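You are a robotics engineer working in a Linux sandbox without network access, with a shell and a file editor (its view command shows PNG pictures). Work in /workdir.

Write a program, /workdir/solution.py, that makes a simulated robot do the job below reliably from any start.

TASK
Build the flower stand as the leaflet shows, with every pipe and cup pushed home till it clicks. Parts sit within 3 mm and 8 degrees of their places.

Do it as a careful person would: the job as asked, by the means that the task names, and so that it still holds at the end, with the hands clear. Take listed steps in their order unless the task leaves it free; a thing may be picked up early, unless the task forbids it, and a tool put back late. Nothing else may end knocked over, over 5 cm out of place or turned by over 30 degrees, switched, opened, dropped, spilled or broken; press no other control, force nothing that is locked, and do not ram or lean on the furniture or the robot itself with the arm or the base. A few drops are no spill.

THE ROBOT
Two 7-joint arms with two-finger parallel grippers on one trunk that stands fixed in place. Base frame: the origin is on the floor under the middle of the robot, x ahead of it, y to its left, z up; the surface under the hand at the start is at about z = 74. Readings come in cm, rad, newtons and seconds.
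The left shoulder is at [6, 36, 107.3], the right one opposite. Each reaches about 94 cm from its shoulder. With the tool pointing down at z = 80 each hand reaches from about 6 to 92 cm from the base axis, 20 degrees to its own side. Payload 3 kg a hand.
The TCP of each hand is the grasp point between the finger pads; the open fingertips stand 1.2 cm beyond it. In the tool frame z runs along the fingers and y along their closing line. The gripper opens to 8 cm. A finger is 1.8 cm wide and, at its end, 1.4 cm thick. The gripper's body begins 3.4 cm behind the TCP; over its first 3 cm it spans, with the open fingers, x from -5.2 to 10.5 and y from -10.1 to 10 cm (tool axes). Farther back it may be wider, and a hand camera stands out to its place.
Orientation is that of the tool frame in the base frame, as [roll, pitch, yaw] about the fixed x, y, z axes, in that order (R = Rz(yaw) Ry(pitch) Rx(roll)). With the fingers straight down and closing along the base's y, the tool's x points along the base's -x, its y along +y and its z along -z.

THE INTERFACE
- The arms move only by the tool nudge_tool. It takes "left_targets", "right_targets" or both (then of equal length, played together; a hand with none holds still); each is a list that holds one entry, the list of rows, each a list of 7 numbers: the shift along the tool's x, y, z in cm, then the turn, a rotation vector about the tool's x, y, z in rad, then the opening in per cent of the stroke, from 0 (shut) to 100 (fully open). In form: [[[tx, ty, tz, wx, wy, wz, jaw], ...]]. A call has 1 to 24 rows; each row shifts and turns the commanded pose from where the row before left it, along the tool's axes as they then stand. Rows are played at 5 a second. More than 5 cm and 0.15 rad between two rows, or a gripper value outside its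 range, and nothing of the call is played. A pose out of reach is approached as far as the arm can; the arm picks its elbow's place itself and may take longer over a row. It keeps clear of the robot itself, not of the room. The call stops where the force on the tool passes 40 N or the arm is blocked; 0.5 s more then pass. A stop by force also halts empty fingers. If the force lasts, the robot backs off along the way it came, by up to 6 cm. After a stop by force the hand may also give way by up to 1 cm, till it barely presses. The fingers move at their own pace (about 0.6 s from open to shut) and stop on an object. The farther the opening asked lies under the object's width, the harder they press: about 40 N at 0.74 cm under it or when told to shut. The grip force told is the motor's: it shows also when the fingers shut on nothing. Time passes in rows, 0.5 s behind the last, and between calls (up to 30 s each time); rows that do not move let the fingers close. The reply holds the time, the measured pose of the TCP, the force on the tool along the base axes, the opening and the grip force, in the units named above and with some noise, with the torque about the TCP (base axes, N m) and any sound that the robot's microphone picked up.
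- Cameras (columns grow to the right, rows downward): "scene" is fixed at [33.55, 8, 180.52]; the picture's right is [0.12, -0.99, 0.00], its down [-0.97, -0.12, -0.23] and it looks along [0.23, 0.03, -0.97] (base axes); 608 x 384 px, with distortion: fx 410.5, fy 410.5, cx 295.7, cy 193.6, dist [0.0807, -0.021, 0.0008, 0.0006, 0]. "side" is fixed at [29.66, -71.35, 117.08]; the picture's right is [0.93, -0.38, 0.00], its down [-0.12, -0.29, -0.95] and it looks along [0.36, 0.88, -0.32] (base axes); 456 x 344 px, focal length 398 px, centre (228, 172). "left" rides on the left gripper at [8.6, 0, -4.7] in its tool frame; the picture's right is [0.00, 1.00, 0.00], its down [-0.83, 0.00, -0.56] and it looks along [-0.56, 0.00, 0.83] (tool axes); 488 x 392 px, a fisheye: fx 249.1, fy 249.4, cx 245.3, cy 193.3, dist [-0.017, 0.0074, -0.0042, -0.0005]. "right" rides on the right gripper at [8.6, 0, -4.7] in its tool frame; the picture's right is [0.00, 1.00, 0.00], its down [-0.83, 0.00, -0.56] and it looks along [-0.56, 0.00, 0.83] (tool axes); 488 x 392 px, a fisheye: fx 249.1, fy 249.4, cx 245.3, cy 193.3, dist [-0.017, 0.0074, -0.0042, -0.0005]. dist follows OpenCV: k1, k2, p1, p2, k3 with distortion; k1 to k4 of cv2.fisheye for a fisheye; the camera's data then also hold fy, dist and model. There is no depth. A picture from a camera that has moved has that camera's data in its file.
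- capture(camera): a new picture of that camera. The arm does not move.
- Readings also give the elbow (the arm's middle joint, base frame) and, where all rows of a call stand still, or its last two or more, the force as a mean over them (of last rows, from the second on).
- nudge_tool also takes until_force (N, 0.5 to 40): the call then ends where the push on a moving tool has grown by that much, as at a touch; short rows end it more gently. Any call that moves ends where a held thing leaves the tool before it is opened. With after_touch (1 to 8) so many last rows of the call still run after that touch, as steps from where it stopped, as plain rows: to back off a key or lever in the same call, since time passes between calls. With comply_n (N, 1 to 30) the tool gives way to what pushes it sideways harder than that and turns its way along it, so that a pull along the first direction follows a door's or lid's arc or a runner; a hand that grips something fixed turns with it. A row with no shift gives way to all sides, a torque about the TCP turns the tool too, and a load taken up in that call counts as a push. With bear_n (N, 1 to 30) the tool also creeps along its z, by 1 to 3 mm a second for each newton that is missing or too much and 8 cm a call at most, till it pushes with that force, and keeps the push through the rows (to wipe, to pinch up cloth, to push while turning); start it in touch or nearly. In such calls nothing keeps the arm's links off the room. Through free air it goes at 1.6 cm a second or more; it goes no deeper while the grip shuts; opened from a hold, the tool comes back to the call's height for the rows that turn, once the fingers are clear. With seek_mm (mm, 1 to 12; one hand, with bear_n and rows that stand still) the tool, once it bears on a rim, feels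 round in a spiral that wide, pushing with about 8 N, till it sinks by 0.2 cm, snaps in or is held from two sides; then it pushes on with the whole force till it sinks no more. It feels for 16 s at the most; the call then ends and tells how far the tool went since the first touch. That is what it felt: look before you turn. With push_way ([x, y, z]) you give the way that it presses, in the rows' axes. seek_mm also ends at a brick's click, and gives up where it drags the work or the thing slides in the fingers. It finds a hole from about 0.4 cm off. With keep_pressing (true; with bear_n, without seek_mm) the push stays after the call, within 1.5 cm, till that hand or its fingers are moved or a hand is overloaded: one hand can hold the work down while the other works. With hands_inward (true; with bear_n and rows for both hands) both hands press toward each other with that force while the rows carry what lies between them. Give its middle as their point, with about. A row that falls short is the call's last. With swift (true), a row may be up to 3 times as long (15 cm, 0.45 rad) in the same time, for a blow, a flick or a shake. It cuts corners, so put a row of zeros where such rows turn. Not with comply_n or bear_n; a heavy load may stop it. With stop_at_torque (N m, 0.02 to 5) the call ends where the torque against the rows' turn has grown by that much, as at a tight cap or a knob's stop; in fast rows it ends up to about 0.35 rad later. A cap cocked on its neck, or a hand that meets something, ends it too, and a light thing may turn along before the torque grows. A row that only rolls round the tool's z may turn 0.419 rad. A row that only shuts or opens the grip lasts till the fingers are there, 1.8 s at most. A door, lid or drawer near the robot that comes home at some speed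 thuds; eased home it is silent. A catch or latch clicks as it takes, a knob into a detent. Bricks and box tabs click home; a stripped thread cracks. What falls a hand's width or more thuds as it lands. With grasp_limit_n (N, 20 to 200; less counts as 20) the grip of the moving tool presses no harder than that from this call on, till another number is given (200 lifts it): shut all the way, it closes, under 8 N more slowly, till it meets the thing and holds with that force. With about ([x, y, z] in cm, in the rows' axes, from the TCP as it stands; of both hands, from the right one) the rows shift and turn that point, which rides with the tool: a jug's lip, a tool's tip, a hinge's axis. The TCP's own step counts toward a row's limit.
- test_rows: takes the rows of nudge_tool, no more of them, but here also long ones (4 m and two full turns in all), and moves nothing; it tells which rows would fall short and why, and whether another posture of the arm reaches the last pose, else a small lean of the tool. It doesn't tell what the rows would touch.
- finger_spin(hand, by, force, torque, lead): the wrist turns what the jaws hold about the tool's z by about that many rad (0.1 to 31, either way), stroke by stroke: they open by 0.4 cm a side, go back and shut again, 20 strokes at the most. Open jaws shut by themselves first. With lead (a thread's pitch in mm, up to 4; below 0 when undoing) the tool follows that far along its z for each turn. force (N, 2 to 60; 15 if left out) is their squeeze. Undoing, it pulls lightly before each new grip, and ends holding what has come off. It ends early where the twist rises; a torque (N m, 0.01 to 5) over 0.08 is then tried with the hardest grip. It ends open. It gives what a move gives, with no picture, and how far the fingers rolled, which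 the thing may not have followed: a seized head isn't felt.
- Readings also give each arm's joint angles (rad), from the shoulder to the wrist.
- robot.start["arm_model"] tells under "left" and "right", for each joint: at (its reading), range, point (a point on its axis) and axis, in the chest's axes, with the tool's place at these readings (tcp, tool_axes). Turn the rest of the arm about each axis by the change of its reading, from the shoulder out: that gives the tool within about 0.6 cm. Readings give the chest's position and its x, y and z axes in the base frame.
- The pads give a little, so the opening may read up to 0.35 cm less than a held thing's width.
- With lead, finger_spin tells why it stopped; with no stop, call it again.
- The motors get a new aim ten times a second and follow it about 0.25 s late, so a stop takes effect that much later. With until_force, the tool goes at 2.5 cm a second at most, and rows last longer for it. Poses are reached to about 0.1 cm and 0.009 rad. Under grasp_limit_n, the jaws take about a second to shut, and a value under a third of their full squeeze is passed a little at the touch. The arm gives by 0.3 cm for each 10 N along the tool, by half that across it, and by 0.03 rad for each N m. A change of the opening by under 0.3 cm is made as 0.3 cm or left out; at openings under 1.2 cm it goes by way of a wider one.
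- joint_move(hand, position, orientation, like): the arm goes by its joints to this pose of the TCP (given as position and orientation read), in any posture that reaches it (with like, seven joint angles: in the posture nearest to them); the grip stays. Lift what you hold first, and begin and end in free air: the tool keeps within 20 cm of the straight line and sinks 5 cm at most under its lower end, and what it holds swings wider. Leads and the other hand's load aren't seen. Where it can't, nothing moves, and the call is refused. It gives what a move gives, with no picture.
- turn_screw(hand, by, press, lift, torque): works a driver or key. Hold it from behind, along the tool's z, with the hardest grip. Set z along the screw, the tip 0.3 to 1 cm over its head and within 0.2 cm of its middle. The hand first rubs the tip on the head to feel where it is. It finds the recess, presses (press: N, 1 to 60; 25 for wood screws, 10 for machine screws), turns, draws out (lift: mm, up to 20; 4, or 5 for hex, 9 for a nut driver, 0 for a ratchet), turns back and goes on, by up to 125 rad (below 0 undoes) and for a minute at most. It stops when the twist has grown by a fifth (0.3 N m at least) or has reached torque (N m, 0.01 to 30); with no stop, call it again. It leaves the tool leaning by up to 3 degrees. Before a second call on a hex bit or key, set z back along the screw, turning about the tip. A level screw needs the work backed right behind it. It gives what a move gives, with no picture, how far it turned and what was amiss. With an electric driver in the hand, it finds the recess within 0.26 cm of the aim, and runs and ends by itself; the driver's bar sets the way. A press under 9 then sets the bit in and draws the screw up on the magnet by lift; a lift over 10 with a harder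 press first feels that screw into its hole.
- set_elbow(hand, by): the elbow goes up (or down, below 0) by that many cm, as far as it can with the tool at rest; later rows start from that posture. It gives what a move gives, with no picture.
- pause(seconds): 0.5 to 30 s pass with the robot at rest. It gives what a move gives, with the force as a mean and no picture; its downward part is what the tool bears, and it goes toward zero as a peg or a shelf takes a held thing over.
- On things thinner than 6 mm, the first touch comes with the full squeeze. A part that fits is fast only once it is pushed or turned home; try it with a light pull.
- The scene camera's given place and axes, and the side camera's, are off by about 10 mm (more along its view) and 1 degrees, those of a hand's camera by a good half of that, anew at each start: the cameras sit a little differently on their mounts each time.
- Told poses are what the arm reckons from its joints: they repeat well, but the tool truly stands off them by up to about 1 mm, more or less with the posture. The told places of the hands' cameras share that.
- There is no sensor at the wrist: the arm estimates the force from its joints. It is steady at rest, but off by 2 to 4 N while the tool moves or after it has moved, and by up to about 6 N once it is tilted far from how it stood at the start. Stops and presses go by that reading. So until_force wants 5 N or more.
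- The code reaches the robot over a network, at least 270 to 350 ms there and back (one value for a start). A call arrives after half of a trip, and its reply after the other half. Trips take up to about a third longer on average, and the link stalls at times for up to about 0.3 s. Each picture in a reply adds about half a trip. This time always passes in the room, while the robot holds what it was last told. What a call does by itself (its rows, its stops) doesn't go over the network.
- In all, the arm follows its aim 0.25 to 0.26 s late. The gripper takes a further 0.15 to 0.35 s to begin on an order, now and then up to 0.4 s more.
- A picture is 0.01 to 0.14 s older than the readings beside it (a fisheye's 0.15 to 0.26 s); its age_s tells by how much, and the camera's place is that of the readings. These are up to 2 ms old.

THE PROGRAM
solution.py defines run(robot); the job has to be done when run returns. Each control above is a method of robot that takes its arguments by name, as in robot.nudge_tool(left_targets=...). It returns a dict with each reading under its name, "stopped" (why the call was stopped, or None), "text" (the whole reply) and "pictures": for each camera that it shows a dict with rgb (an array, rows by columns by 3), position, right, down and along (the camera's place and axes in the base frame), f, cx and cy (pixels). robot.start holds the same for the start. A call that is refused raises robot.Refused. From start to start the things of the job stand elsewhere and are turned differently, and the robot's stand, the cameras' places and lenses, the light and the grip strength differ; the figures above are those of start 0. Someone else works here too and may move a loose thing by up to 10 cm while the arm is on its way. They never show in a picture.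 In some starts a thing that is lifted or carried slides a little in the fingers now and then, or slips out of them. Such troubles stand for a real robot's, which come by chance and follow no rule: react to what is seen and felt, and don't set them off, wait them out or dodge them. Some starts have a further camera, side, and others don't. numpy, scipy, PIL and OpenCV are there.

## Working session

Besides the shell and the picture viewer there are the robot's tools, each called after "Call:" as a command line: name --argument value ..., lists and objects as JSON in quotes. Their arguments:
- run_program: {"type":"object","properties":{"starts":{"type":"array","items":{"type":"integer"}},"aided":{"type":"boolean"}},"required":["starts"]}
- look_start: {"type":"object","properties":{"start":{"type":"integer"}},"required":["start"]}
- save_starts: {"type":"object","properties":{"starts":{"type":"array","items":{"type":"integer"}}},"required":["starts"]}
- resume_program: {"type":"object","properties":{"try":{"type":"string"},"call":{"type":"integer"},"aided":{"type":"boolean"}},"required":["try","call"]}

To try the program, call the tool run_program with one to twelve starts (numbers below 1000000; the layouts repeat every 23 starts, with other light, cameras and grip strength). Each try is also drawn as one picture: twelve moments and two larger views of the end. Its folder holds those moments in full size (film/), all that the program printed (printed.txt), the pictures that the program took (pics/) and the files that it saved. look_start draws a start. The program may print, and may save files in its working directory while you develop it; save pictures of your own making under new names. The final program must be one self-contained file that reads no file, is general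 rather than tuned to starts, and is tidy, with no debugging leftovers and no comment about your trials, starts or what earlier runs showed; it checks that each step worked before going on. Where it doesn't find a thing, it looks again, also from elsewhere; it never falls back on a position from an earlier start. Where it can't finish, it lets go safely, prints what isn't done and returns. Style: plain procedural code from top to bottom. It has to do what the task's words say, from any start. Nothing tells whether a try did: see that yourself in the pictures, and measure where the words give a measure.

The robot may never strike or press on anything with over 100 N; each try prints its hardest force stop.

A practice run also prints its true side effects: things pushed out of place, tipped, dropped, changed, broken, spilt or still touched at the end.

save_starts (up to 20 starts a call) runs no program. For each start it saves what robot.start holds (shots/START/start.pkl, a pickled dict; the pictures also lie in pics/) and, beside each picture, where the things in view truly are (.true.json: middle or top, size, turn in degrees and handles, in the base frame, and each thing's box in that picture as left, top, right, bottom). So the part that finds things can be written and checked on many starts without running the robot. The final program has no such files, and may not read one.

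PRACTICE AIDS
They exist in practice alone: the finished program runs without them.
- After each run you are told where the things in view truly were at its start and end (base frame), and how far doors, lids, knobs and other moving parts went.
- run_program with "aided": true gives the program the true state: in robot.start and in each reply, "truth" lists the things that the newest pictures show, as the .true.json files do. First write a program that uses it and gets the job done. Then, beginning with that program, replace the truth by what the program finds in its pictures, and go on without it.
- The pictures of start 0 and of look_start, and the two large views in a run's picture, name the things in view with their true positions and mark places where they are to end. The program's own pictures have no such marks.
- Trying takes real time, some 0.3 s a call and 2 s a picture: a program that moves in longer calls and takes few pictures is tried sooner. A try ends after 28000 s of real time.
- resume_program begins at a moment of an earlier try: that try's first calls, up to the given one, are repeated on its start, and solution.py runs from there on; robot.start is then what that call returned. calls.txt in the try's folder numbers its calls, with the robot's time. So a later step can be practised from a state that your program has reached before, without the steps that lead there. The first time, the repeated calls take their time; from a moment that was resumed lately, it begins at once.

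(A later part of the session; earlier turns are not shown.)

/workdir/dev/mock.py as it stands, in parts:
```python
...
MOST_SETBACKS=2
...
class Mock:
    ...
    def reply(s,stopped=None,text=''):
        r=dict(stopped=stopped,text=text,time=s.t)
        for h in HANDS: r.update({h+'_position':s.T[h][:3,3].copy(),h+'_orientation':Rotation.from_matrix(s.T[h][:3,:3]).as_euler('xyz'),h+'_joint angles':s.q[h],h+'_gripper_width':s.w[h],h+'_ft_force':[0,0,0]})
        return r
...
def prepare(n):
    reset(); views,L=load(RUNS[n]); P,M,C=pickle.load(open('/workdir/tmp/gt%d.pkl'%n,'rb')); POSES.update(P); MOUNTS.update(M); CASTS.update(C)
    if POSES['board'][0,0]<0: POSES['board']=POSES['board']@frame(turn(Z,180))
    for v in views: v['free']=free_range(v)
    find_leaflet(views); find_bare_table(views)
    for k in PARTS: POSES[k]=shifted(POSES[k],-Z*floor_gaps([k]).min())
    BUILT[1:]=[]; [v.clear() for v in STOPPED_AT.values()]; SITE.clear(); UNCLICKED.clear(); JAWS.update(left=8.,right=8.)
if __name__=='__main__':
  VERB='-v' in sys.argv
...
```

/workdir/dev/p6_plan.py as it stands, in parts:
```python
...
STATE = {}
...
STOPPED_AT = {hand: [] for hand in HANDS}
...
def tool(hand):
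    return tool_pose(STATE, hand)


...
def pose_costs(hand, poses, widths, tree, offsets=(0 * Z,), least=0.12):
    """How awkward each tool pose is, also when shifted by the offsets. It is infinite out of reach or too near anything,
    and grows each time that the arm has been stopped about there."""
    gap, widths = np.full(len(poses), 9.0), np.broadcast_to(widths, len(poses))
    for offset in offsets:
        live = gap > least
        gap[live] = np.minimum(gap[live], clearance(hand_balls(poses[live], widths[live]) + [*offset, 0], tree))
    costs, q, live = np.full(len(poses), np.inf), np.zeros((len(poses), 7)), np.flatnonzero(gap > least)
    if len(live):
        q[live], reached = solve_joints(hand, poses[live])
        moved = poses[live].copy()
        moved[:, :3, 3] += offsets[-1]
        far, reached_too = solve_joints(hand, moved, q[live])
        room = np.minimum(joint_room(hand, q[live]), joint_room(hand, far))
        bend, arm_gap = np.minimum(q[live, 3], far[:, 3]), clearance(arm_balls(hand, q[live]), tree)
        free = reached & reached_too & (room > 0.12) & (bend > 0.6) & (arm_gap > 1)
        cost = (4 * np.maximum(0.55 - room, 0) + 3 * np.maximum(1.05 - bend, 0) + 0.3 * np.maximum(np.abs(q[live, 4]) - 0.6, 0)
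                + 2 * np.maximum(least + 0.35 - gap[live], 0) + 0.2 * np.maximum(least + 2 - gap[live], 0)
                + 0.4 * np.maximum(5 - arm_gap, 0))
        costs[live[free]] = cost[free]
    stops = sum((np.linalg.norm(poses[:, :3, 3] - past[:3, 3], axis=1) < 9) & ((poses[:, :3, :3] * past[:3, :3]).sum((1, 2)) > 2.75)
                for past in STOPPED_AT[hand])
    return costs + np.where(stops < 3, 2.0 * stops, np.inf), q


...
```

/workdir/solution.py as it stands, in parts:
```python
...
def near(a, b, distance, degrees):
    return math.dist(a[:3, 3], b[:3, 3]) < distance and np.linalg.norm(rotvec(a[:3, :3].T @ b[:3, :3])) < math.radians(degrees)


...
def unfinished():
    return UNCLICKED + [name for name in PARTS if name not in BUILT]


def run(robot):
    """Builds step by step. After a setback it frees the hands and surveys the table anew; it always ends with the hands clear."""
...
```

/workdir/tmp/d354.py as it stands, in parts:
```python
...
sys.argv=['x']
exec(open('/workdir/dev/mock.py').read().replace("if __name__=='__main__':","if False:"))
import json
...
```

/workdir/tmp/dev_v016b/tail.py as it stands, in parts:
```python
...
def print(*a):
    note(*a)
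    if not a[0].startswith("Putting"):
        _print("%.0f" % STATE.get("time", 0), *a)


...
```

Call:
run_program --starts '[368,369,370,371,372,373,374,375,376,377,385,400]'

```text
start 368: the program ran to its end; ended at 934 s after 434 calls; force stops 0; side effects: none; picture: runs/024_start368/film.png
truly, at the start (base frame, cm): five-way pipe hub middle [65.7, 13.4, 77.7], turned -105.0 degrees; iron ring weight middle [79.3, 11.6, 75.9], turned -102.0 degrees; stand leg middle [54.0, 36.6, 76.6], turned 0.0 degrees; stand leg middle [60.2, 36.6, 76.6], turned 0.0 degrees; stand leg middle [66.4, 36.6, 76.6], turned 0.0 degrees; stand leg middle [72.6, 36.6, 76.6], turned 0.0 degrees; grey upright pipe middle [67.7, 4.2, 76.1], turned 49.0 degrees; pipe fork middle [81.8, -18.0, 78.9], turned -168.0 degrees; long thick riser middle [57.4, 5.4, 76.1], turned -22.0 degrees; short thin riser middle [50.1, -4.0, 75.9], turned -127.0 degrees; wide flower cup middle [55.0, 18.6, 77.5], turned 46.0 degrees; narrow flower cup middle [67.6, -4.1, 76.4], turned 174.0 degrees; notched wooden rest middle [63.3, 33.2, 75.6], turned -90.0 degrees; pipe work board middle [66.0, 10.0, 74.4], turned -90.0 degrees
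truly, at the end (base frame, cm): five-way pipe hub middle [66.4, 9.2, 77.7], turned -179.0 degrees; iron ring weight middle [66.4, 9.1, 79.1], turned 51.0 degrees; stand leg middle [66.5, 1.4, 76.6], turned -179.0 degrees; stand leg middle [74.1, 9.3, 76.6], turned -89.0 degrees; stand leg middle [58.7, 9.0, 76.6], turned 91.0 degrees; stand leg middle [66.3, 16.9, 76.6], turned 1.0 degrees; grey upright pipe middle [66.4, 9.2, 83.4], turned -168.0 degrees; pipe fork middle [66.5, 9.2, 90.3], turned -179.0 degrees; long thick riser middle [71.9, 9.2, 97.4], turned 163.0 degrees; short thin riser middle [60.9, 9.1, 95.8], turned -154.0 degrees; wide flower cup middle [71.9, 9.2, 103.1], turned 63.0 degrees; narrow flower cup middle [60.9, 9.1, 99.9], turned 171.0 degrees; notched wooden rest middle [63.3, 33.2, 75.6], turned -90.0 degrees
Putting the wide cup aside.
Putting the narrow cup aside.
Putting the upright aside.
Putting the long riser aside.
Putting the ring aside.
The flower stand is built.

start 369: the program ran to its end; ended at 858 s after 398 calls; force stops 0; side effects: none; picture: runs/024_start369/film.png
truly, at the start (base frame, cm): five-way pipe hub middle [52.7, -6.6, 77.7], turned -175.0 degrees; iron ring weight middle [72.2, 13.7, 75.9], turned -110.0 degrees; stand leg middle [54.0, 31.6, 76.6], turned 0.0 degrees; stand leg middle [60.2, 31.6, 76.6], turned 0.0 degrees; stand leg middle [66.4, 31.6, 76.6], turned 0.0 degrees; stand leg middle [72.6, 31.6, 76.6], turned 0.0 degrees; grey upright pipe middle [59.6, -9.0, 76.1], turned -179.0 degrees; pipe fork middle [80.2, -22.8, 78.9], turned -5.0 degrees; long thick riser middle [48.6, 5.4, 75.9], turned -118.0 degrees; short thin riser middle [66.0, -38.0, 75.0],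 turned -144.0 degrees; wide flower cup middle [51.5, 14.1, 77.5], turned 71.0 degrees; narrow flower cup middle [52.3, -40.1, 75.5], turned 158.0 degrees; notched wooden rest middle [63.3, 28.2, 75.6], turned -90.0 degrees; pipe work board middle [66.0, 5.0, 74.4], turned -90.0 degrees; drilled wooden block middle [66.0, -22.0, 75.7], turned -90.0 degrees; flower stand leaflet middle [97.0, 8.4, 87.3], turned -89.0 degrees
truly, at the end (base frame, cm): five-way pipe hub middle [69.8, 3.8, 77.7], turned 89.0 degrees; iron ring weight middle [69.9, 3.8, 79.1], turned -155.0 degrees; stand leg middle [77.6, 3.7, 76.6], turned -90.0 degrees; stand leg middle [69.8, -3.9, 76.6], turned 180.0 degrees; stand leg middle [62.1, 3.8, 76.6], turned 90.0 degrees; stand leg middle [69.9, 11.5, 76.6], turned 0.0 degrees; grey upright pipe middle [69.8, 3.8, 83.4], turned -59.0 degrees; pipe fork middle [69.7, 3.8, 90.3], turned -1.0 degrees; long thick riser middle [64.3, 3.8, 97.4], turned -118.0 degrees; short thin riser middle [75.3, 3.7, 95.8], turned -92.0 degrees; wide flower cup middle [64.3, 3.8, 103.1], turned 33.0 degrees; narrow flower cup middle [75.3, 3.7, 99.9], turned -175.0 degrees
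Putting the upright aside.
Putting the ring aside.
Putting the long riser aside.
The flower stand is built.

start 370: the program ran to its end; ended at 1452 s after 738 calls; force stops 0; side effects: none; picture: runs/024_start370/film.png
truly, at the start (base frame, cm): five-way pipe hub middle [62.0, 4.6, 77.7], turned 8.0 degrees; iron ring weight middle [92.6, 36.7, 75.9], turned 1.0 degrees; stand leg middle [64.0, 31.6, 76.6], turned 0.0 degrees; stand leg middle [70.2, 31.6, 76.6], turned 0.0 degrees; stand leg middle [76.4, 31.6, 76.6], turned 0.0 degrees; stand leg middle [82.6, 31.6, 76.6], turned 0.0 degrees; grey upright pipe middle [65.6, 16.4, 76.1], turned 25.0 degrees; pipe fork middle [83.7, 2.4, 76.3], turned -94.0 degrees; long thick riser middle [63.5, -7.8, 76.1], turned 7.0 degrees; short thin riser middle [60.3, -27.0, 75.9], turned -155.0 degrees; wide flower cup middle [76.0, -17.0, 77.5], turned -90.0 degrees; narrow flower cup middle [74.3, -8.7, 76.4], turned 66.0 degrees; notched wooden rest middle [73.3, 28.2, 75.6], turned -90.0 degrees; drilled wooden block middle [76.0, -22.0, 75.7], turned -90.0 degrees; pipe work board middle [76.0, 5.0, 74.4], turned -90.0 degrees
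truly, at the end (base frame, cm): five-way pipe hub middle [75.9, 7.3, 77.7], turned -103.0 degrees; iron ring weight middle [75.9, 7.3, 79.1], turned 21.0 degrees; stand leg middle [74.2, -0.2, 76.6], turned 168.0 degrees; stand leg middle [83.5, 5.6, 76.6], turned -103.0 degrees; stand leg middle [68.4, 9.0, 76.6], turned 77.0 degrees; stand leg middle [77.6, 14.9, 76.6], turned -13.0 degrees; grey upright pipe middle [75.9, 7.3, 83.4], turned 121.0 degrees; pipe fork middle [75.9, 7.2, 90.3], turned 77.0 degrees; long thick riser middle [74.7, 2.0, 97.4], turned 108.0 degrees; short thin riser middle [77.2, 12.7, 95.8], turned 156.0 degrees; wide flower cup middle [74.7, 2.0, 103.1], turned -86.0 degrees; narrow flower cup middle [77.2, 12.7, 99.9], turned 106.0 degrees
Putting the narrow cup aside.
Putting the upright aside.
Putting the fork aside.
Setback: the right arm stopped in row 6 (right hand): the held thing left the tool; the commanded pose is now the measured one.
Putting the fork aside.
Setback: the hub has moved.
Setback: the leg 2 met something on its way in.
I do not see the upright.
Setback: the upright is not in sight.
Setback: the upright is not where it was.
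Setback: the fingers missed the upright.
Putting the short riser aside.
The flower stand is built.

start 371: the program ran to its end; ended at 836 s after 391 calls; force stops 0; side effects: none; picture: runs/024_start371/film.png
truly, at the start (base frame, cm): five-way pipe hub middle [61.7, 4.0, 77.7], turned 102.0 degrees; iron ring weight middle [77.8, 18.2, 75.9], turned -89.0 degrees; stand leg middle [59.0, 36.6, 76.6], turned 0.0 degrees; stand leg middle [65.2, 36.6, 76.6], turned 0.0 degrees; stand leg middle [71.4, 36.6, 76.6], turned 0.0 degrees; stand leg middle [77.6, 36.6, 76.6], turned 0.0 degrees; grey upright pipe middle [52.4, -25.5, 75.7], turned 131.0 degrees; pipe fork middle [90.4, -22.4, 75.6], turned -117.0 degrees; long thick riser middle [61.0, -36.8, 75.2], turned -156.0 degrees; short thin riser middle [74.8, -30.3, 75.0], turned -80.0 degrees; wide flower cup middle [54.3, -15.4, 77.5], turned 125.0 degrees; narrow flower cup middle [72.9, 0.9, 76.4], turned 50.0 degrees; notched wooden rest middle [68.3, 33.2, 75.6], turned -90.0 degrees; pipe work board middle [71.0, 10.0, 74.4], turned -90.0 degrees; drilled wooden block middle [71.0, -17.0, 75.7], turned -90.0 degrees; red lead middle [81.7, -44.5, 74.3]
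truly, at the end (base frame, cm): five-way pipe hub middle [71.0, 10.0, 77.7], turned 0.0 degrees; iron ring weight middle [71.0, 10.0, 79.1], turned -131.0 degrees; stand leg middle [78.7, 10.0, 76.6], turned -90.0 degrees; stand leg middle [71.0, 2.3, 76.6], turned -180.0 degrees; stand leg middle [63.3, 10.0, 76.6], turned 90.0 degrees; stand leg middle [71.0, 17.7, 76.6], turned 0.0 degrees; grey upright pipe middle [71.0, 10.0, 83.4], turned 173.0 degrees; pipe fork middle [71.1, 10.0, 90.3], turned -180.0 degrees; long thick riser middle [76.5, 10.0, 97.4], turned -178.0 degrees; short thin riser middle [65.5, 10.0, 95.8], turned -132.0 degrees; wide flower cup middle [76.5, 10.0, 103.1], turned 165.0 degrees; narrow flower cup middle [65.5, 10.0, 99.9], turned 125.0 degrees; notched wooden rest middle [68.3, 33.2, 75.6], turned -90.0 degrees
Putting the narrow cup aside.
Putting the ring aside.
The flower stand is built.

start 372: the program ran to its end; ended at 885 s after 410 calls; force stops 0; side effects: none; picture: runs/024_start372/film.png
truly, at the start (base frame, cm): five-way pipe hub middle [44.8, 3.5, 77.7], turned 3.0 degrees; iron ring weight middle [72.1, 12.0, 75.9], turned -108.0 degrees; stand leg middle [49.0, 31.6, 76.6], turned 0.0 degrees; stand leg middle [55.2, 31.6, 76.6], turned 0.0 degrees; stand leg middle [61.4, 31.6, 76.6], turned 0.0 degrees; stand leg middle [67.6, 31.6, 76.6], turned 0.0 degrees; grey upright pipe middle [58.2, -40.0, 75.2], turned 85.0 degrees; pipe fork middle [68.1, -6.0, 76.3], turned -21.0 degrees; long thick riser middle [47.8, -34.4, 75.8], turned -12.0 degrees; short thin riser middle [64.2, -37.2, 75.0], turned -110.0 degrees; wide flower cup middle [54.5, 4.9, 77.5], turned -123.0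 degrees; narrow flower cup middle [64.8, 2.2, 76.4], turned -85.0 degrees; drilled wooden block middle [61.0, -22.0, 75.7], turned -90.0 degrees; notched wooden rest middle [58.3, 28.2, 75.6], turned -90.0 degrees; pipe work board middle [61.0, 5.0, 74.4], turned -90.0 degrees; red lead middle [71.7, -49.5, 74.3]
truly, at the end (base frame, cm): five-way pipe hub middle [61.7, 3.7, 77.7], turned -91.0 degrees; iron ring weight middle [61.7, 3.8, 79.1], turned 58.0 degrees; stand leg middle [69.4, 3.6, 76.6], turned -91.0 degrees; stand leg middle [61.5, -4.0, 76.6], turned 179.0 degrees; stand leg middle [61.8, 11.5, 76.6], turned -1.0 degrees; stand leg middle [54.0, 3.9, 76.6], turned 89.0 degrees; grey upright pipe middle [61.7, 3.7, 83.4], turned 82.0 degrees; pipe fork middle [61.6, 3.7, 90.3], turned -1.0 degrees; long thick riser middle [56.2, 3.8, 97.4], turned -39.0 degrees; short thin riser middle [67.2, 3.7, 95.8], turned 129.0 degrees; wide flower cup middle [56.1, 3.8, 103.1], turned 55.0 degrees; narrow flower cup middle [67.2, 3.7, 99.9], turned -156.0 degrees; red lead middle [71.7, -49.5, 74.3]; white lead middle [71.7, -64.5, 74.3]; notched wooden rest middle [58.3, 28.2, 75.6], turned -90.0 degrees
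Putting the wide cup aside.
Putting the narrow cup aside.
Putting the fork aside.
Putting the ring aside.
The flower stand is built.

start 373: the program ran to its end; ended at 1010 s after 499 calls; force stops 0; side effects: none; picture: runs/024_start373/film.png
truly, at the start (base frame, cm): five-way pipe hub middle [58.1, 8.5, 77.7], turned -94.0 degrees; iron ring weight middle [84.9, 21.8, 75.0], turned -150.0 degrees; stand leg middle [49.0, 21.6, 76.6], turned 0.0 degrees; stand leg middle [55.2, 21.6, 76.6], turned 0.0 degrees; stand leg middle [61.4, 21.6, 76.6], turned 0.0 degrees; stand leg middle [67.6, 21.6, 76.6], turned 0.0 degrees; grey upright pipe middle [53.8, -0.5, 76.1], turned -177.0 degrees; pipe fork middle [65.2, -16.0, 76.3], turned 1.0 degrees; long thick riser middle [51.0, -17.0, 76.1], turned 10.0 degrees; short thin riser middle [60.3, -11.1, 75.9], turned -103.0 degrees; wide flower cup middle [49.6, -49.2, 76.6], turned -48.0 degrees; narrow flower cup middle [42.6, -38.8, 75.8], turned -95.0 degrees; notched wooden rest middle [58.3, 18.2, 75.6], turned -90.0 degrees; drilled wooden block middle [61.0, -32.0, 75.7], turned -90.0 degrees; pipe work board middle [61.0, -5.0, 74.4], turned -90.0 degrees
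truly, at the end (base frame, cm): five-way pipe hub middle [63.5, -3.2, 77.7], turned 179.0 degrees; iron ring weight middle [63.4, -3.2, 79.1], turned 136.0 degrees; stand leg middle [71.2, -3.3, 76.6], turned -91.0 degrees; stand leg middle [63.3, -10.9, 76.6], turned 179.0 degrees; stand leg middle [55.7, -3.1, 76.6], turned 89.0 degrees; stand leg middle [63.6, 4.5, 76.6], turned -1.0 degrees; grey upright pipe middle [63.5, -3.2, 83.4], turned 46.0 degrees; pipe fork middle [63.6, -3.2, 90.3], turned 179.0 degrees; long thick riser middle [69.0, -3.3, 97.4], turned -51.0 degrees; short thin riser middle [58.0, -3.0, 95.8], turned -103.0 degrees; wide flower cup middle [69.0, -3.3, 103.1], turned -56.0 degrees; narrow flower cup middle [58.0, -3.0, 99.9], turned 14.0 degrees; drilled wooden block middle [61.0, -32.0, 75.7], turned -90.0 degrees; red lead middle [71.7, -59.5, 74.3]
Putting the upright aside.
Putting the fork aside.
Putting the short riser aside.
Setback: the right arm stopped in row 5 (right hand): the held thing left the tool; the commanded pose is now the measured one.
Setback: the right arm stopped in row 12 (right hand): the held thing left the tool; the commanded pose is now the measured one.
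The flower stand is built.

start 374: the program ran to its end; ended at 916 s after 459 calls; force stops 0; side effects: none; picture: runs/024_start374/film.png
truly, at the start (base frame, cm): five-way pipe hub middle [54.6, 15.2, 77.7], turned -79.0 degrees; iron ring weight middle [79.5, 25.0, 75.9], turned 90.0 degrees; stand leg middle [54.0, 26.6, 76.6], turned 0.0 degrees; stand leg middle [60.2, 26.6, 76.6], turned 0.0 degrees; stand leg middle [66.4, 26.6, 76.6], turned 0.0 degrees; stand leg middle [72.6, 26.6, 76.6], turned 0.0 degrees; grey upright pipe middle [48.1, -3.7, 75.8], turned -124.0 degrees; pipe fork middle [83.1, -30.9, 76.3], turned -93.0 degrees; long thick riser middle [51.5, -23.6, 76.1], turned -17.0 degrees; short thin riser middle [63.0, -39.7, 75.0], turned -103.0 degrees; wide flower cup middle [67.3, 2.7, 77.5], turned 117.0 degrees; narrow flower cup middle [67.7, -15.2, 76.4], turned -126.0 degrees; drilled wooden block middle [66.0, -27.0, 75.7], turned -90.0 degrees; notched wooden rest middle [63.3, 23.2, 75.6], turned -90.0 degrees; pipe work board middle [66.0, 0.0, 74.4], turned -90.0 degrees; red lead middle [76.7, -54.5, 74.3]
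truly, at the end (base frame, cm): five-way pipe hub middle [69.7, 4.3, 77.7], turned 150.0 degrees; iron ring weight middle [69.7, 4.2, 79.1], turned 59.0 degrees; stand leg middle [76.3, 0.4, 76.6], turned -120.0 degrees; stand leg middle [65.8, -2.4, 76.6], turned 150.0 degrees; stand leg middle [63.0, 8.2, 76.6], turned 60.0 degrees; stand leg middle [73.6, 10.9, 76.6], turned -30.0 degrees; grey upright pipe middle [69.7, 4.3, 83.4], turned -160.0 degrees; pipe fork middle [69.8, 4.2, 90.3], turned 148.0 degrees; long thick riser middle [74.4, 1.4, 97.4], turned -14.0 degrees; short thin riser middle [65.0, 7.1, 95.8], turned -113.0 degrees; wide flower cup middle [74.4, 1.4, 103.1], turned 113.0 degrees; narrow flower cup middle [65.0, 7.1, 99.9], turned 105.0 degrees
Putting the wide cup aside.
Putting the long riser aside.
Setback: the right arm stopped in row 6 (right hand): the held thing left the tool; the commanded pose is now the measured one.
Pushing the short riser into the open.
The flower stand is built.

start 375: the program ran to its end; ended at 974 s after 490 calls; force stops 0; side effects: none; picture: runs/024_start375/film.png
truly, at the start (base frame, cm): five-way pipe hub middle [55.3, -8.0, 77.7], turned -90.0 degrees; iron ring weight middle [71.9, 8.6, 75.9], turned 83.0 degrees; stand leg middle [49.0, 26.6, 76.6], turned 0.0 degrees; stand leg middle [55.2, 26.6, 76.6], turned 0.0 degrees; stand leg middle [61.4, 26.6, 76.6], turned 0.0 degrees; stand leg middle [67.6, 26.6, 76.6], turned 0.0 degrees; grey upright pipe middle [62.5, -7.2, 76.1], turned -13.0 degrees; pipe fork middle [79.4, -29.7, 75.8], turned -84.0 degrees; long thick riser middle [47.4, -38.5, 75.8], turned -15.0 degrees; short thin riser middle [47.5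, -3.0, 75.9], turned -124.0 degrees; wide flower cup middle [61.9, -43.4, 76.6], turned 102.0 degrees; narrow flower cup middle [45.6, -15.6, 76.4], turned -17.0 degrees; drilled wooden block middle [61.0, -27.0, 75.7], turned -90.0 degrees; notched wooden rest middle [58.3, 23.2, 75.6], turned -90.0 degrees; pipe work board middle [61.0, 0.0, 74.4], turned -90.0 degrees; flower stand leaflet middle [92.4, 6.4, 87.3], turned -82.0 degrees
truly, at the end (base frame, cm): five-way pipe hub middle [65.1, -0.3, 77.7], turned -179.0 degrees; iron ring weight middle [65.1, -0.3, 79.1], turned -23.0 degrees; stand leg middle [72.8, -0.2, 76.6], turned -89.0 degrees; stand leg middle [65.2, -8.0, 76.6], turned -179.0 degrees; stand leg middle [57.4, -0.4, 76.6], turned 91.0 degrees; stand leg middle [65.0, 7.4, 76.6], turned 1.0 degrees; grey upright pipe middle [65.1, -0.3, 83.4], turned -36.0 degrees; pipe fork middle [65.2, -0.3, 90.3], turned -179.0 degrees; long thick riser middle [70.6, -0.2, 97.4], turned -73.0 degrees; short thin riser middle [59.6, -0.4, 95.8], turned -157.0 degrees; wide flower cup middle [70.6, -0.2, 103.1], turned 121.0 degrees; narrow flower cup middle [59.6, -0.4, 99.9], turned 22.0 degrees; red lead middle [71.7, -54.5, 74.3]; white lead middle [71.7, -69.5, 74.3]; drilled wooden block middle [61.0, -27.0, 75.7], turned -90.0 degrees
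Putting the upright aside.
Putting the ring aside.
Setback: the ring has moved.
Putting the ring aside.
Setback: the left arm stopped in row 6 (left hand): the held thing left the tool; the commanded pose is now the measured one.
The flower stand is built.

start 376: the program ran to its end; ended at 918 s after 418 calls; force stops 0; side effects: none; picture: runs/024_start376/film.png
truly, at the start (base frame, cm): five-way pipe hub middle [62.2, 7.8, 77.7], turned 16.0 degrees; iron ring weight middle [76.3, 16.9, 75.9], turned -149.0 degrees; stand leg middle [54.0, 31.6, 76.6], turned 0.0 degrees; stand leg middle [60.2, 31.6, 76.6], turned 0.0 degrees; stand leg middle [66.4, 31.6, 76.6], turned 0.0 degrees; stand leg middle [72.6, 31.6, 76.6], turned 0.0 degrees; grey upright pipe middle [70.9, -37.8, 75.2], turned -94.0 degrees; pipe fork middle [76.8, 0.1, 76.3], turned -43.0 degrees; long thick riser middle [53.8, -35.5, 75.7], turned 9.0 degrees; short thin riser middle [55.8, -8.0, 75.9], turned 135.0 degrees; wide flower cup middle [52.0, 6.9, 77.5], turned 84.0 degrees; narrow flower cup middle [59.8, -37.7, 75.5], turned 93.0 degrees; drilled wooden block middle [66.0, -22.0, 75.7], turned -90.0 degrees; notched wooden rest middle [63.3, 28.2, 75.6], turned -90.0 degrees; pipe work board middle [66.0, 5.0, 74.4], turned -90.0 degrees
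truly, at the end (base frame, cm): five-way pipe hub middle [68.2, 5.9, 77.7], turned -93.0 degrees; iron ring weight middle [68.3, 5.9, 79.1], turned -153.0 degrees; stand leg middle [75.9, 5.4, 76.6], turned -93.0 degrees; stand leg middle [67.8, -1.8, 76.6], turned 177.0 degrees; stand leg middle [60.5, 6.3, 76.6], turned 87.0 degrees; stand leg middle [68.7, 13.6, 76.6], turned -3.0 degrees; grey upright pipe middle [68.2, 5.9, 83.4], turned 139.0 degrees; pipe fork middle [68.3, 5.9, 90.3], turned 177.0 degrees; long thick riser middle [73.7, 5.5, 97.4], turned -94.0 degrees; short thin riser middle [62.7, 6.2, 95.8], turned 107.0 degrees; wide flower cup middle [73.7, 5.5, 103.1], turned -73.0 degrees; narrow flower cup middle [62.7, 6.2, 99.9], turned 102.0 degrees; notched wooden rest middle [63.3, 28.2, 75.6], turned -90.0 degrees
Putting the wide cup aside.
Putting the fork aside.
Putting the ring aside.
Putting the short riser aside.
The flower stand is built.

start 377: the program ran to its end; ended at 1085 s after 526 calls; force stops 0; side effects: none; picture: runs/024_start377/film.png
truly, at the start (base frame, cm): five-way pipe hub middle [43.8, -6.1, 77.7], turned -71.0 degrees; iron ring weight middle [60.3, 15.5, 75.9], turned -40.0 degrees; stand leg middle [44.0, 31.6, 76.6], turned 0.0 degrees; stand leg middle [50.2, 31.6, 76.6], turned 0.0 degrees; stand leg middle [56.4, 31.6, 76.6], turned 0.0 degrees; stand leg middle [62.6, 31.6, 76.6], turned 0.0 degrees; grey upright pipe middle [40.9, -36.1, 75.6], turned 21.0 degrees; pipe fork middle [66.0, -20.9, 78.9], turned -90.0 degrees; long thick riser middle [61.4, -35.6, 75.2], turned -95.0 degrees; short thin riser middle [51.3, -10.4, 75.9], turned 68.0 degrees; wide flower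 cup middle [60.6, -37.8, 76.6], turned -150.0 degrees; narrow flower cup middle [57.2, -9.7, 76.4], turned 81.0 degrees; drilled wooden block middle [56.0, -22.0, 75.7], turned -90.0 degrees; pipe work board middle [56.0, 5.0, 74.4], turned -90.0 degrees; flower stand leaflet middle [87.7, 8.2, 87.3], turned -80.0 degrees; notched wooden rest middle [53.3, 28.2, 75.6], turned -90.0 degrees
truly, at the end (base frame, cm): five-way pipe hub middle [54.1, 8.5, 77.7], turned -121.0 degrees; iron ring weight middle [54.1, 8.5, 79.1], turned 171.0 degrees; stand leg middle [60.8, 4.5, 76.6], turned -121.0 degrees; stand leg middle [50.2, 1.8, 76.6], turned 149.0 degrees; stand leg middle [58.1, 15.1, 76.6], turned -31.0 degrees; stand leg middle [47.5, 12.4, 76.6], turned 59.0 degrees; grey upright pipe middle [54.1, 8.5, 83.4], turned -119.0 degrees; pipe fork middle [54.0, 8.5, 90.3], turned -31.0 degrees; long thick riser middle [49.4, 11.3, 97.4], turned 104.0 degrees; short thin riser middle [58.8, 5.7, 95.8], turned 12.0 degrees; wide flower cup middle [49.4, 11.3, 103.1], turned -14.0 degrees; narrow flower cup middle [58.8, 5.7, 99.9], turned -151.0 degrees; red lead middle [66.7, -49.5, 74.3]; white lead middle [66.7, -64.5, 74.3]; notched wooden rest middle [53.3, 28.2, 75.6], turned -90.0 degrees
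Putting the ring aside.
Setback: the right arm stopped in row 13 (right hand): the held thing left the tool; the commanded pose is now the measured one.
Putting the wide cup aside.
Putting the narrow cup aside.
Putting the wide cup aside.
Pushing the short riser into the open.
Putting the short riser aside.
The flower stand is built.

start 385: the program ran to its end; ended at 935 s after 438 calls; force stops 0; side effects: none; picture: runs/024_start385/film.png
truly, at the start (base frame, cm): five-way pipe hub middle [71.9, -2.3, 77.7], turned 8.0 degrees; iron ring weight middle [83.1, 1.0, 75.9], turned 136.0 degrees; stand leg middle [59.0, 26.6, 76.6], turned 0.0 degrees; stand leg middle [65.2, 26.6, 76.6], turned 0.0 degrees; stand leg middle [71.4, 26.6, 76.6], turned 0.0 degrees; stand leg middle [77.6, 26.6, 76.6], turned 0.0 degrees; grey upright pipe middle [64.6, -14.3, 76.1], turned 56.0 degrees; pipe fork middle [85.4, -12.3, 76.3], turned 91.0 degrees; long thick riser middle [54.6, -41.4, 75.2], turned -161.0 degrees; short thin riser middle [57.9, -0.4, 75.9], turned 119.0 degrees; wide flower cup middle [56.8, -44.1, 76.6], turned -179.0 degrees; narrow flower cup middle [67.2, -8.8, 76.4], turned -7.0 degrees; notched wooden rest middle [68.3, 23.2, 75.6], turned -90.0 degrees; drilled wooden block middle [71.0, -27.0, 75.7], turned -90.0 degrees; pipe work board middle [71.0, 0.0, 74.4], turned -90.0 degrees
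truly, at the end (base frame, cm): five-way pipe hub middle [71.3, 1.1, 77.7], turned -90.0 degrees; iron ring weight middle [71.3, 1.1, 79.1], turned 87.0 degrees; stand leg middle [79.0, 1.1, 76.6], turned -90.0 degrees; stand leg middle [71.2, -6.6, 76.6], turned 180.0 degrees; stand leg middle [71.3, 8.9, 76.6], turned 0.0 degrees; stand leg middle [63.6, 1.2, 76.6], turned 90.0 degrees; grey upright pipe middle [71.3, 1.1, 83.4], turned 81.0 degrees; pipe fork middle [71.4, 1.1, 90.3], turned 180.0 degrees; long thick riser middle [76.8, 1.1, 97.4], turned 30.0 degrees; short thin riser middle [65.8, 1.1, 95.8], turned 113.0 degrees; wide flower cup middle [76.8, 1.1, 103.1], turned 42.0 degrees; narrow flower cup middle [65.8, 1.1, 99.9], turned 69.0 degrees
Putting the narrow cup aside.
Putting the short riser aside.
Putting the ring aside.
Putting the fork aside.
Putting the wide cup aside.
The flower stand is built.

start 400: the program ran to its end; ended at 1164 s after 607 calls; force stops 0; side effects: none; picture: runs/024_start400/film.png
truly, at the start (base frame, cm): five-way pipe hub middle [43.8, -6.1, 77.7], turned -71.0 degrees; iron ring weight middle [60.3, 15.5, 75.9], turned -40.0 degrees; stand leg middle [44.0, 31.6, 76.6], turned 0.0 degrees; stand leg middle [50.2, 31.6, 76.6], turned 0.0 degrees; stand leg middle [56.4, 31.6, 76.6], turned 0.0 degrees; stand leg middle [62.6, 31.6, 76.6], turned 0.0 degrees; grey upright pipe middle [40.9, -36.1, 75.6], turned 21.0 degrees; pipe fork middle [66.0, -20.9, 78.9], turned -90.0 degrees; long thick riser middle [61.4, -35.6, 75.2], turned -95.0 degrees; short thin riser middle [51.3, -10.4, 75.9], turned 68.0 degrees; wide flower cup middle [60.6, -37.8, 76.6], turned -150.0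 degrees; narrow flower cup middle [57.2, -9.7, 76.4], turned 81.0 degrees; drilled wooden block middle [56.0, -22.0, 75.7], turned -90.0 degrees; notched wooden rest middle [53.3, 28.2, 75.6], turned -90.0 degrees; flower stand leaflet middle [87.7, 8.2, 87.3], turned -80.0 degrees; pipe work board middle [56.0, 5.0, 74.4], turned -90.0 degrees
truly, at the end (base frame, cm): five-way pipe hub middle [54.4, 8.2, 77.7], turned -119.0 degrees; iron ring weight middle [54.4, 8.2, 79.1], turned -11.0 degrees; stand leg middle [61.1, 4.5, 76.6], turned -119.0 degrees; stand leg middle [50.7, 1.5, 76.6], turned 152.0 degrees; stand leg middle [58.1, 15.0, 76.6], turned -29.0 degrees; stand leg middle [47.6, 11.9, 76.6], turned 62.0 degrees; grey upright pipe middle [54.4, 8.2, 83.4], turned -50.0 degrees; pipe fork middle [54.3, 8.3, 90.3], turned -29.0 degrees; long thick riser middle [49.5, 10.9, 97.4], turned 95.0 degrees; short thin riser middle [59.2, 5.6, 95.8], turned 117.0 degrees; wide flower cup middle [49.5, 10.9, 103.1], turned -174.0 degrees; narrow flower cup middle [59.2, 5.6, 99.9], turned -150.0 degrees; red lead middle [66.7, -49.5, 74.3]; white lead middle [66.7, -64.5, 74.3]; notched wooden rest middle [53.3, 28.2, 75.6], turned -90.0 degrees
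I do not see the long riser.
Putting the ring aside.
Setback: the long riser is not in sight.
I do not see the long riser.
Putting the wide cup aside.
Setback: the long riser is not in sight.
Putting the long riser aside.
Putting the narrow cup aside.
Putting the wide cup aside.
Pushing the short riser into the open.
Setback: the wide cup has moved.
The flower stand is built.
```

```bash
cd /workdir; cmp solution.py tmp/final_v024.py && echo same; cat runs/024_start370/printed.txt; grep -n "STOPPED_AT" solution.py
```

```text
same
Putting the narrow cup aside.
Putting the upright aside.
Putting the fork aside.
Setback: the right arm stopped in row 6 (right hand): the held thing left the tool; the commanded pose is now the measured one.
Putting the fork aside.
Setback: the hub has moved.
Setback: the leg 2 met something on its way in.
I do not see the upright.
Setback: the upright is not in sight.
Setback: the upright is not where it was.
Setback: the fingers missed the upright.
Putting the short riser aside.
The flower stand is built.
905:STOPPED_AT = {hand: [] for hand in HANDS}
1022:                for past in STOPPED_AT[hand])
1411:            STOPPED_AT[hand].append(tool(hand))
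1656:        STOPPED_AT[hand].append(goal)
```

View /workdir/runs/024_start370/film.png

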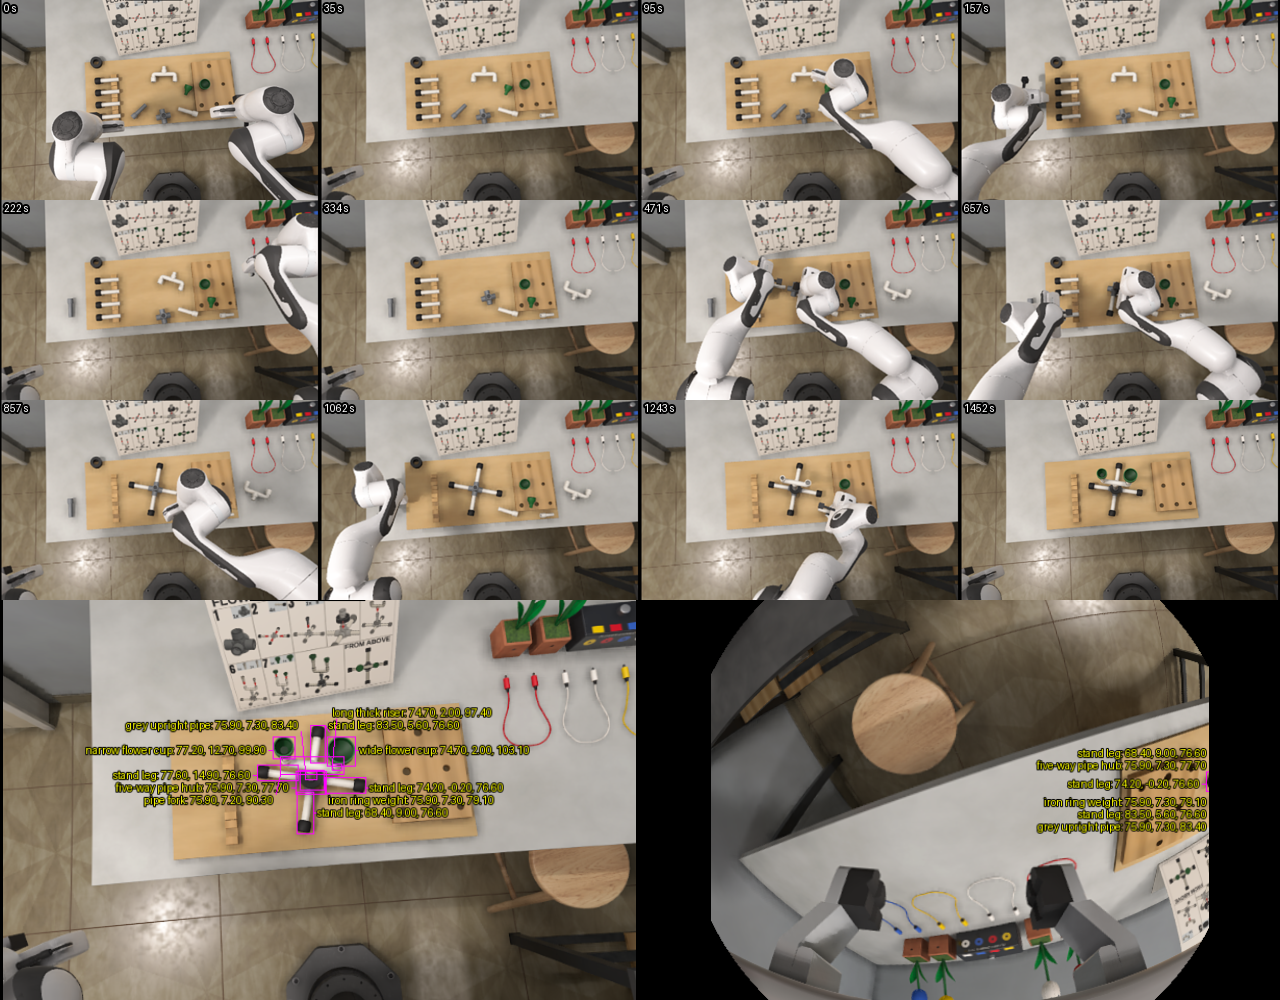

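```bash
cd /workdir; export OMP_NUM_THREADS=1; python3 - <<'E'
p='dev/p7_move.py'; s=open(p).read()
old='''            STOPPED_AT[hand].append(tool(hand))
            raise'''
new='''            if "left the tool" not in STATE["stopped"]:
                STOPPED_AT[hand].append(tool(hand))
            raise'''
assert old in s
open(p,'w').write(s.replace(old,new))
p='dev/p6_plan.py'; s=open(p).read()
old="and grows each time that the arm has been stopped about there."
assert old in s
open(p,'w').write(s.replace(old,"and grows each time that something has been in the arm's way about there."))
E
dev/build.sh final; python3 tmp/unused.py; diff tmp/final_v024.py solution.py; cp solution.py tmp/final_v025.py; grep -n -i -E "open\(|pickle|# DEV|note\(|truth|import " solution.py; grep -n "#" solution.py | cut -c1-170
cat > tmp/stopt.py <<'E'
import sys
sys.argv=['x']
exec(open('/workdir/dev/mock.py').read().replace("if __name__=='__main__':","if False:"))
VERB=False; SUM=[]
prepare(14); m=Mock(14); orig=m.nudge_tool; hits=[]
def nudge(until_force=None,**kw):
    (k,(rows,)),=kw.items(); h=k[:-8]
    r=orig(until_force=until_force,**kw)
    if until_force==12 and unfinished()[0]=='narrow cup' and (not hits or (h==hits[0][0] and near(m.T[h],hits[0][1],3,20))):
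        hits.append((h,m.T[h].copy())); return m.reply('the arm was blocked (forearm on something outside)')
    return r
m.nudge_tool=nudge; MOST_SETBACKS=6
run(m); print(len(hits),' '.join(x for x in SUM if x))
E
python3 tmp/stopt.py
```

```text
1996 ../solution.py
unused top ['run']
table_of UNDEFINED {'columns'}
turned_shape UNDEFINED {'pieces'}
corners UNDEFINED {'sections'}
lines 1997 >140 0 >120 94 max 135
no docstring: []
1003c1003
<     and grows each time that the arm has been stopped about there."""
---
>     and grows each time that something has been in the arm's way about there."""
1411c1411,1412
<             STOPPED_AT[hand].append(tool(hand))
---
>             if "left the tool" not in STATE["stopped"]:
>                 STOPPED_AT[hand].append(tool(hand))
10:import itertools
11:import math
13:import cv2
14:import numpy as np
15:from scipy.spatial import cKDTree
16:from scipy.spatial.transform import Rotation
80:# ---------------------------------------------------------------- the things of the job (cm)
223:# How each thing can rest on a level surface: its lean from upright, its roll about its own axis,
224:# and the turn that brings it onto itself.
233:# Further leans and rolls, for a part that lies over an edge or on another thing.
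263:# ---------------------------------------------------------------- arm kinematics
351:# ---------------------------------------------------------------- pictures, and fitting shapes to their edges
552:# ---------------------------------------------------------------- finding things
900:# ---------------------------------------------------------------- planning grips and ways
921:# Round stretches by which a part can be held: origin, axis, and for each place on it (height, radius, cost).
1169:# Where each part goes: the part that takes it, its origin there, and how far it slides on.
1374:# ---------------------------------------------------------------- moving the arms
1478:# ---------------------------------------------------------------- the job
Putting the ring aside.
Setback: the right arm the arm was blocked (forearm on something outside).
The flower stand is built.
1 site [4. 4.] 60 | ri.3.4 > hu:0.3 > hu:0.9 le.1.0 up:0.8 ri.1.6 fo:0.4 fo.0.5 lo.1.8 sh.1.3 wi:0.5 na:0.8 na:1.4
```

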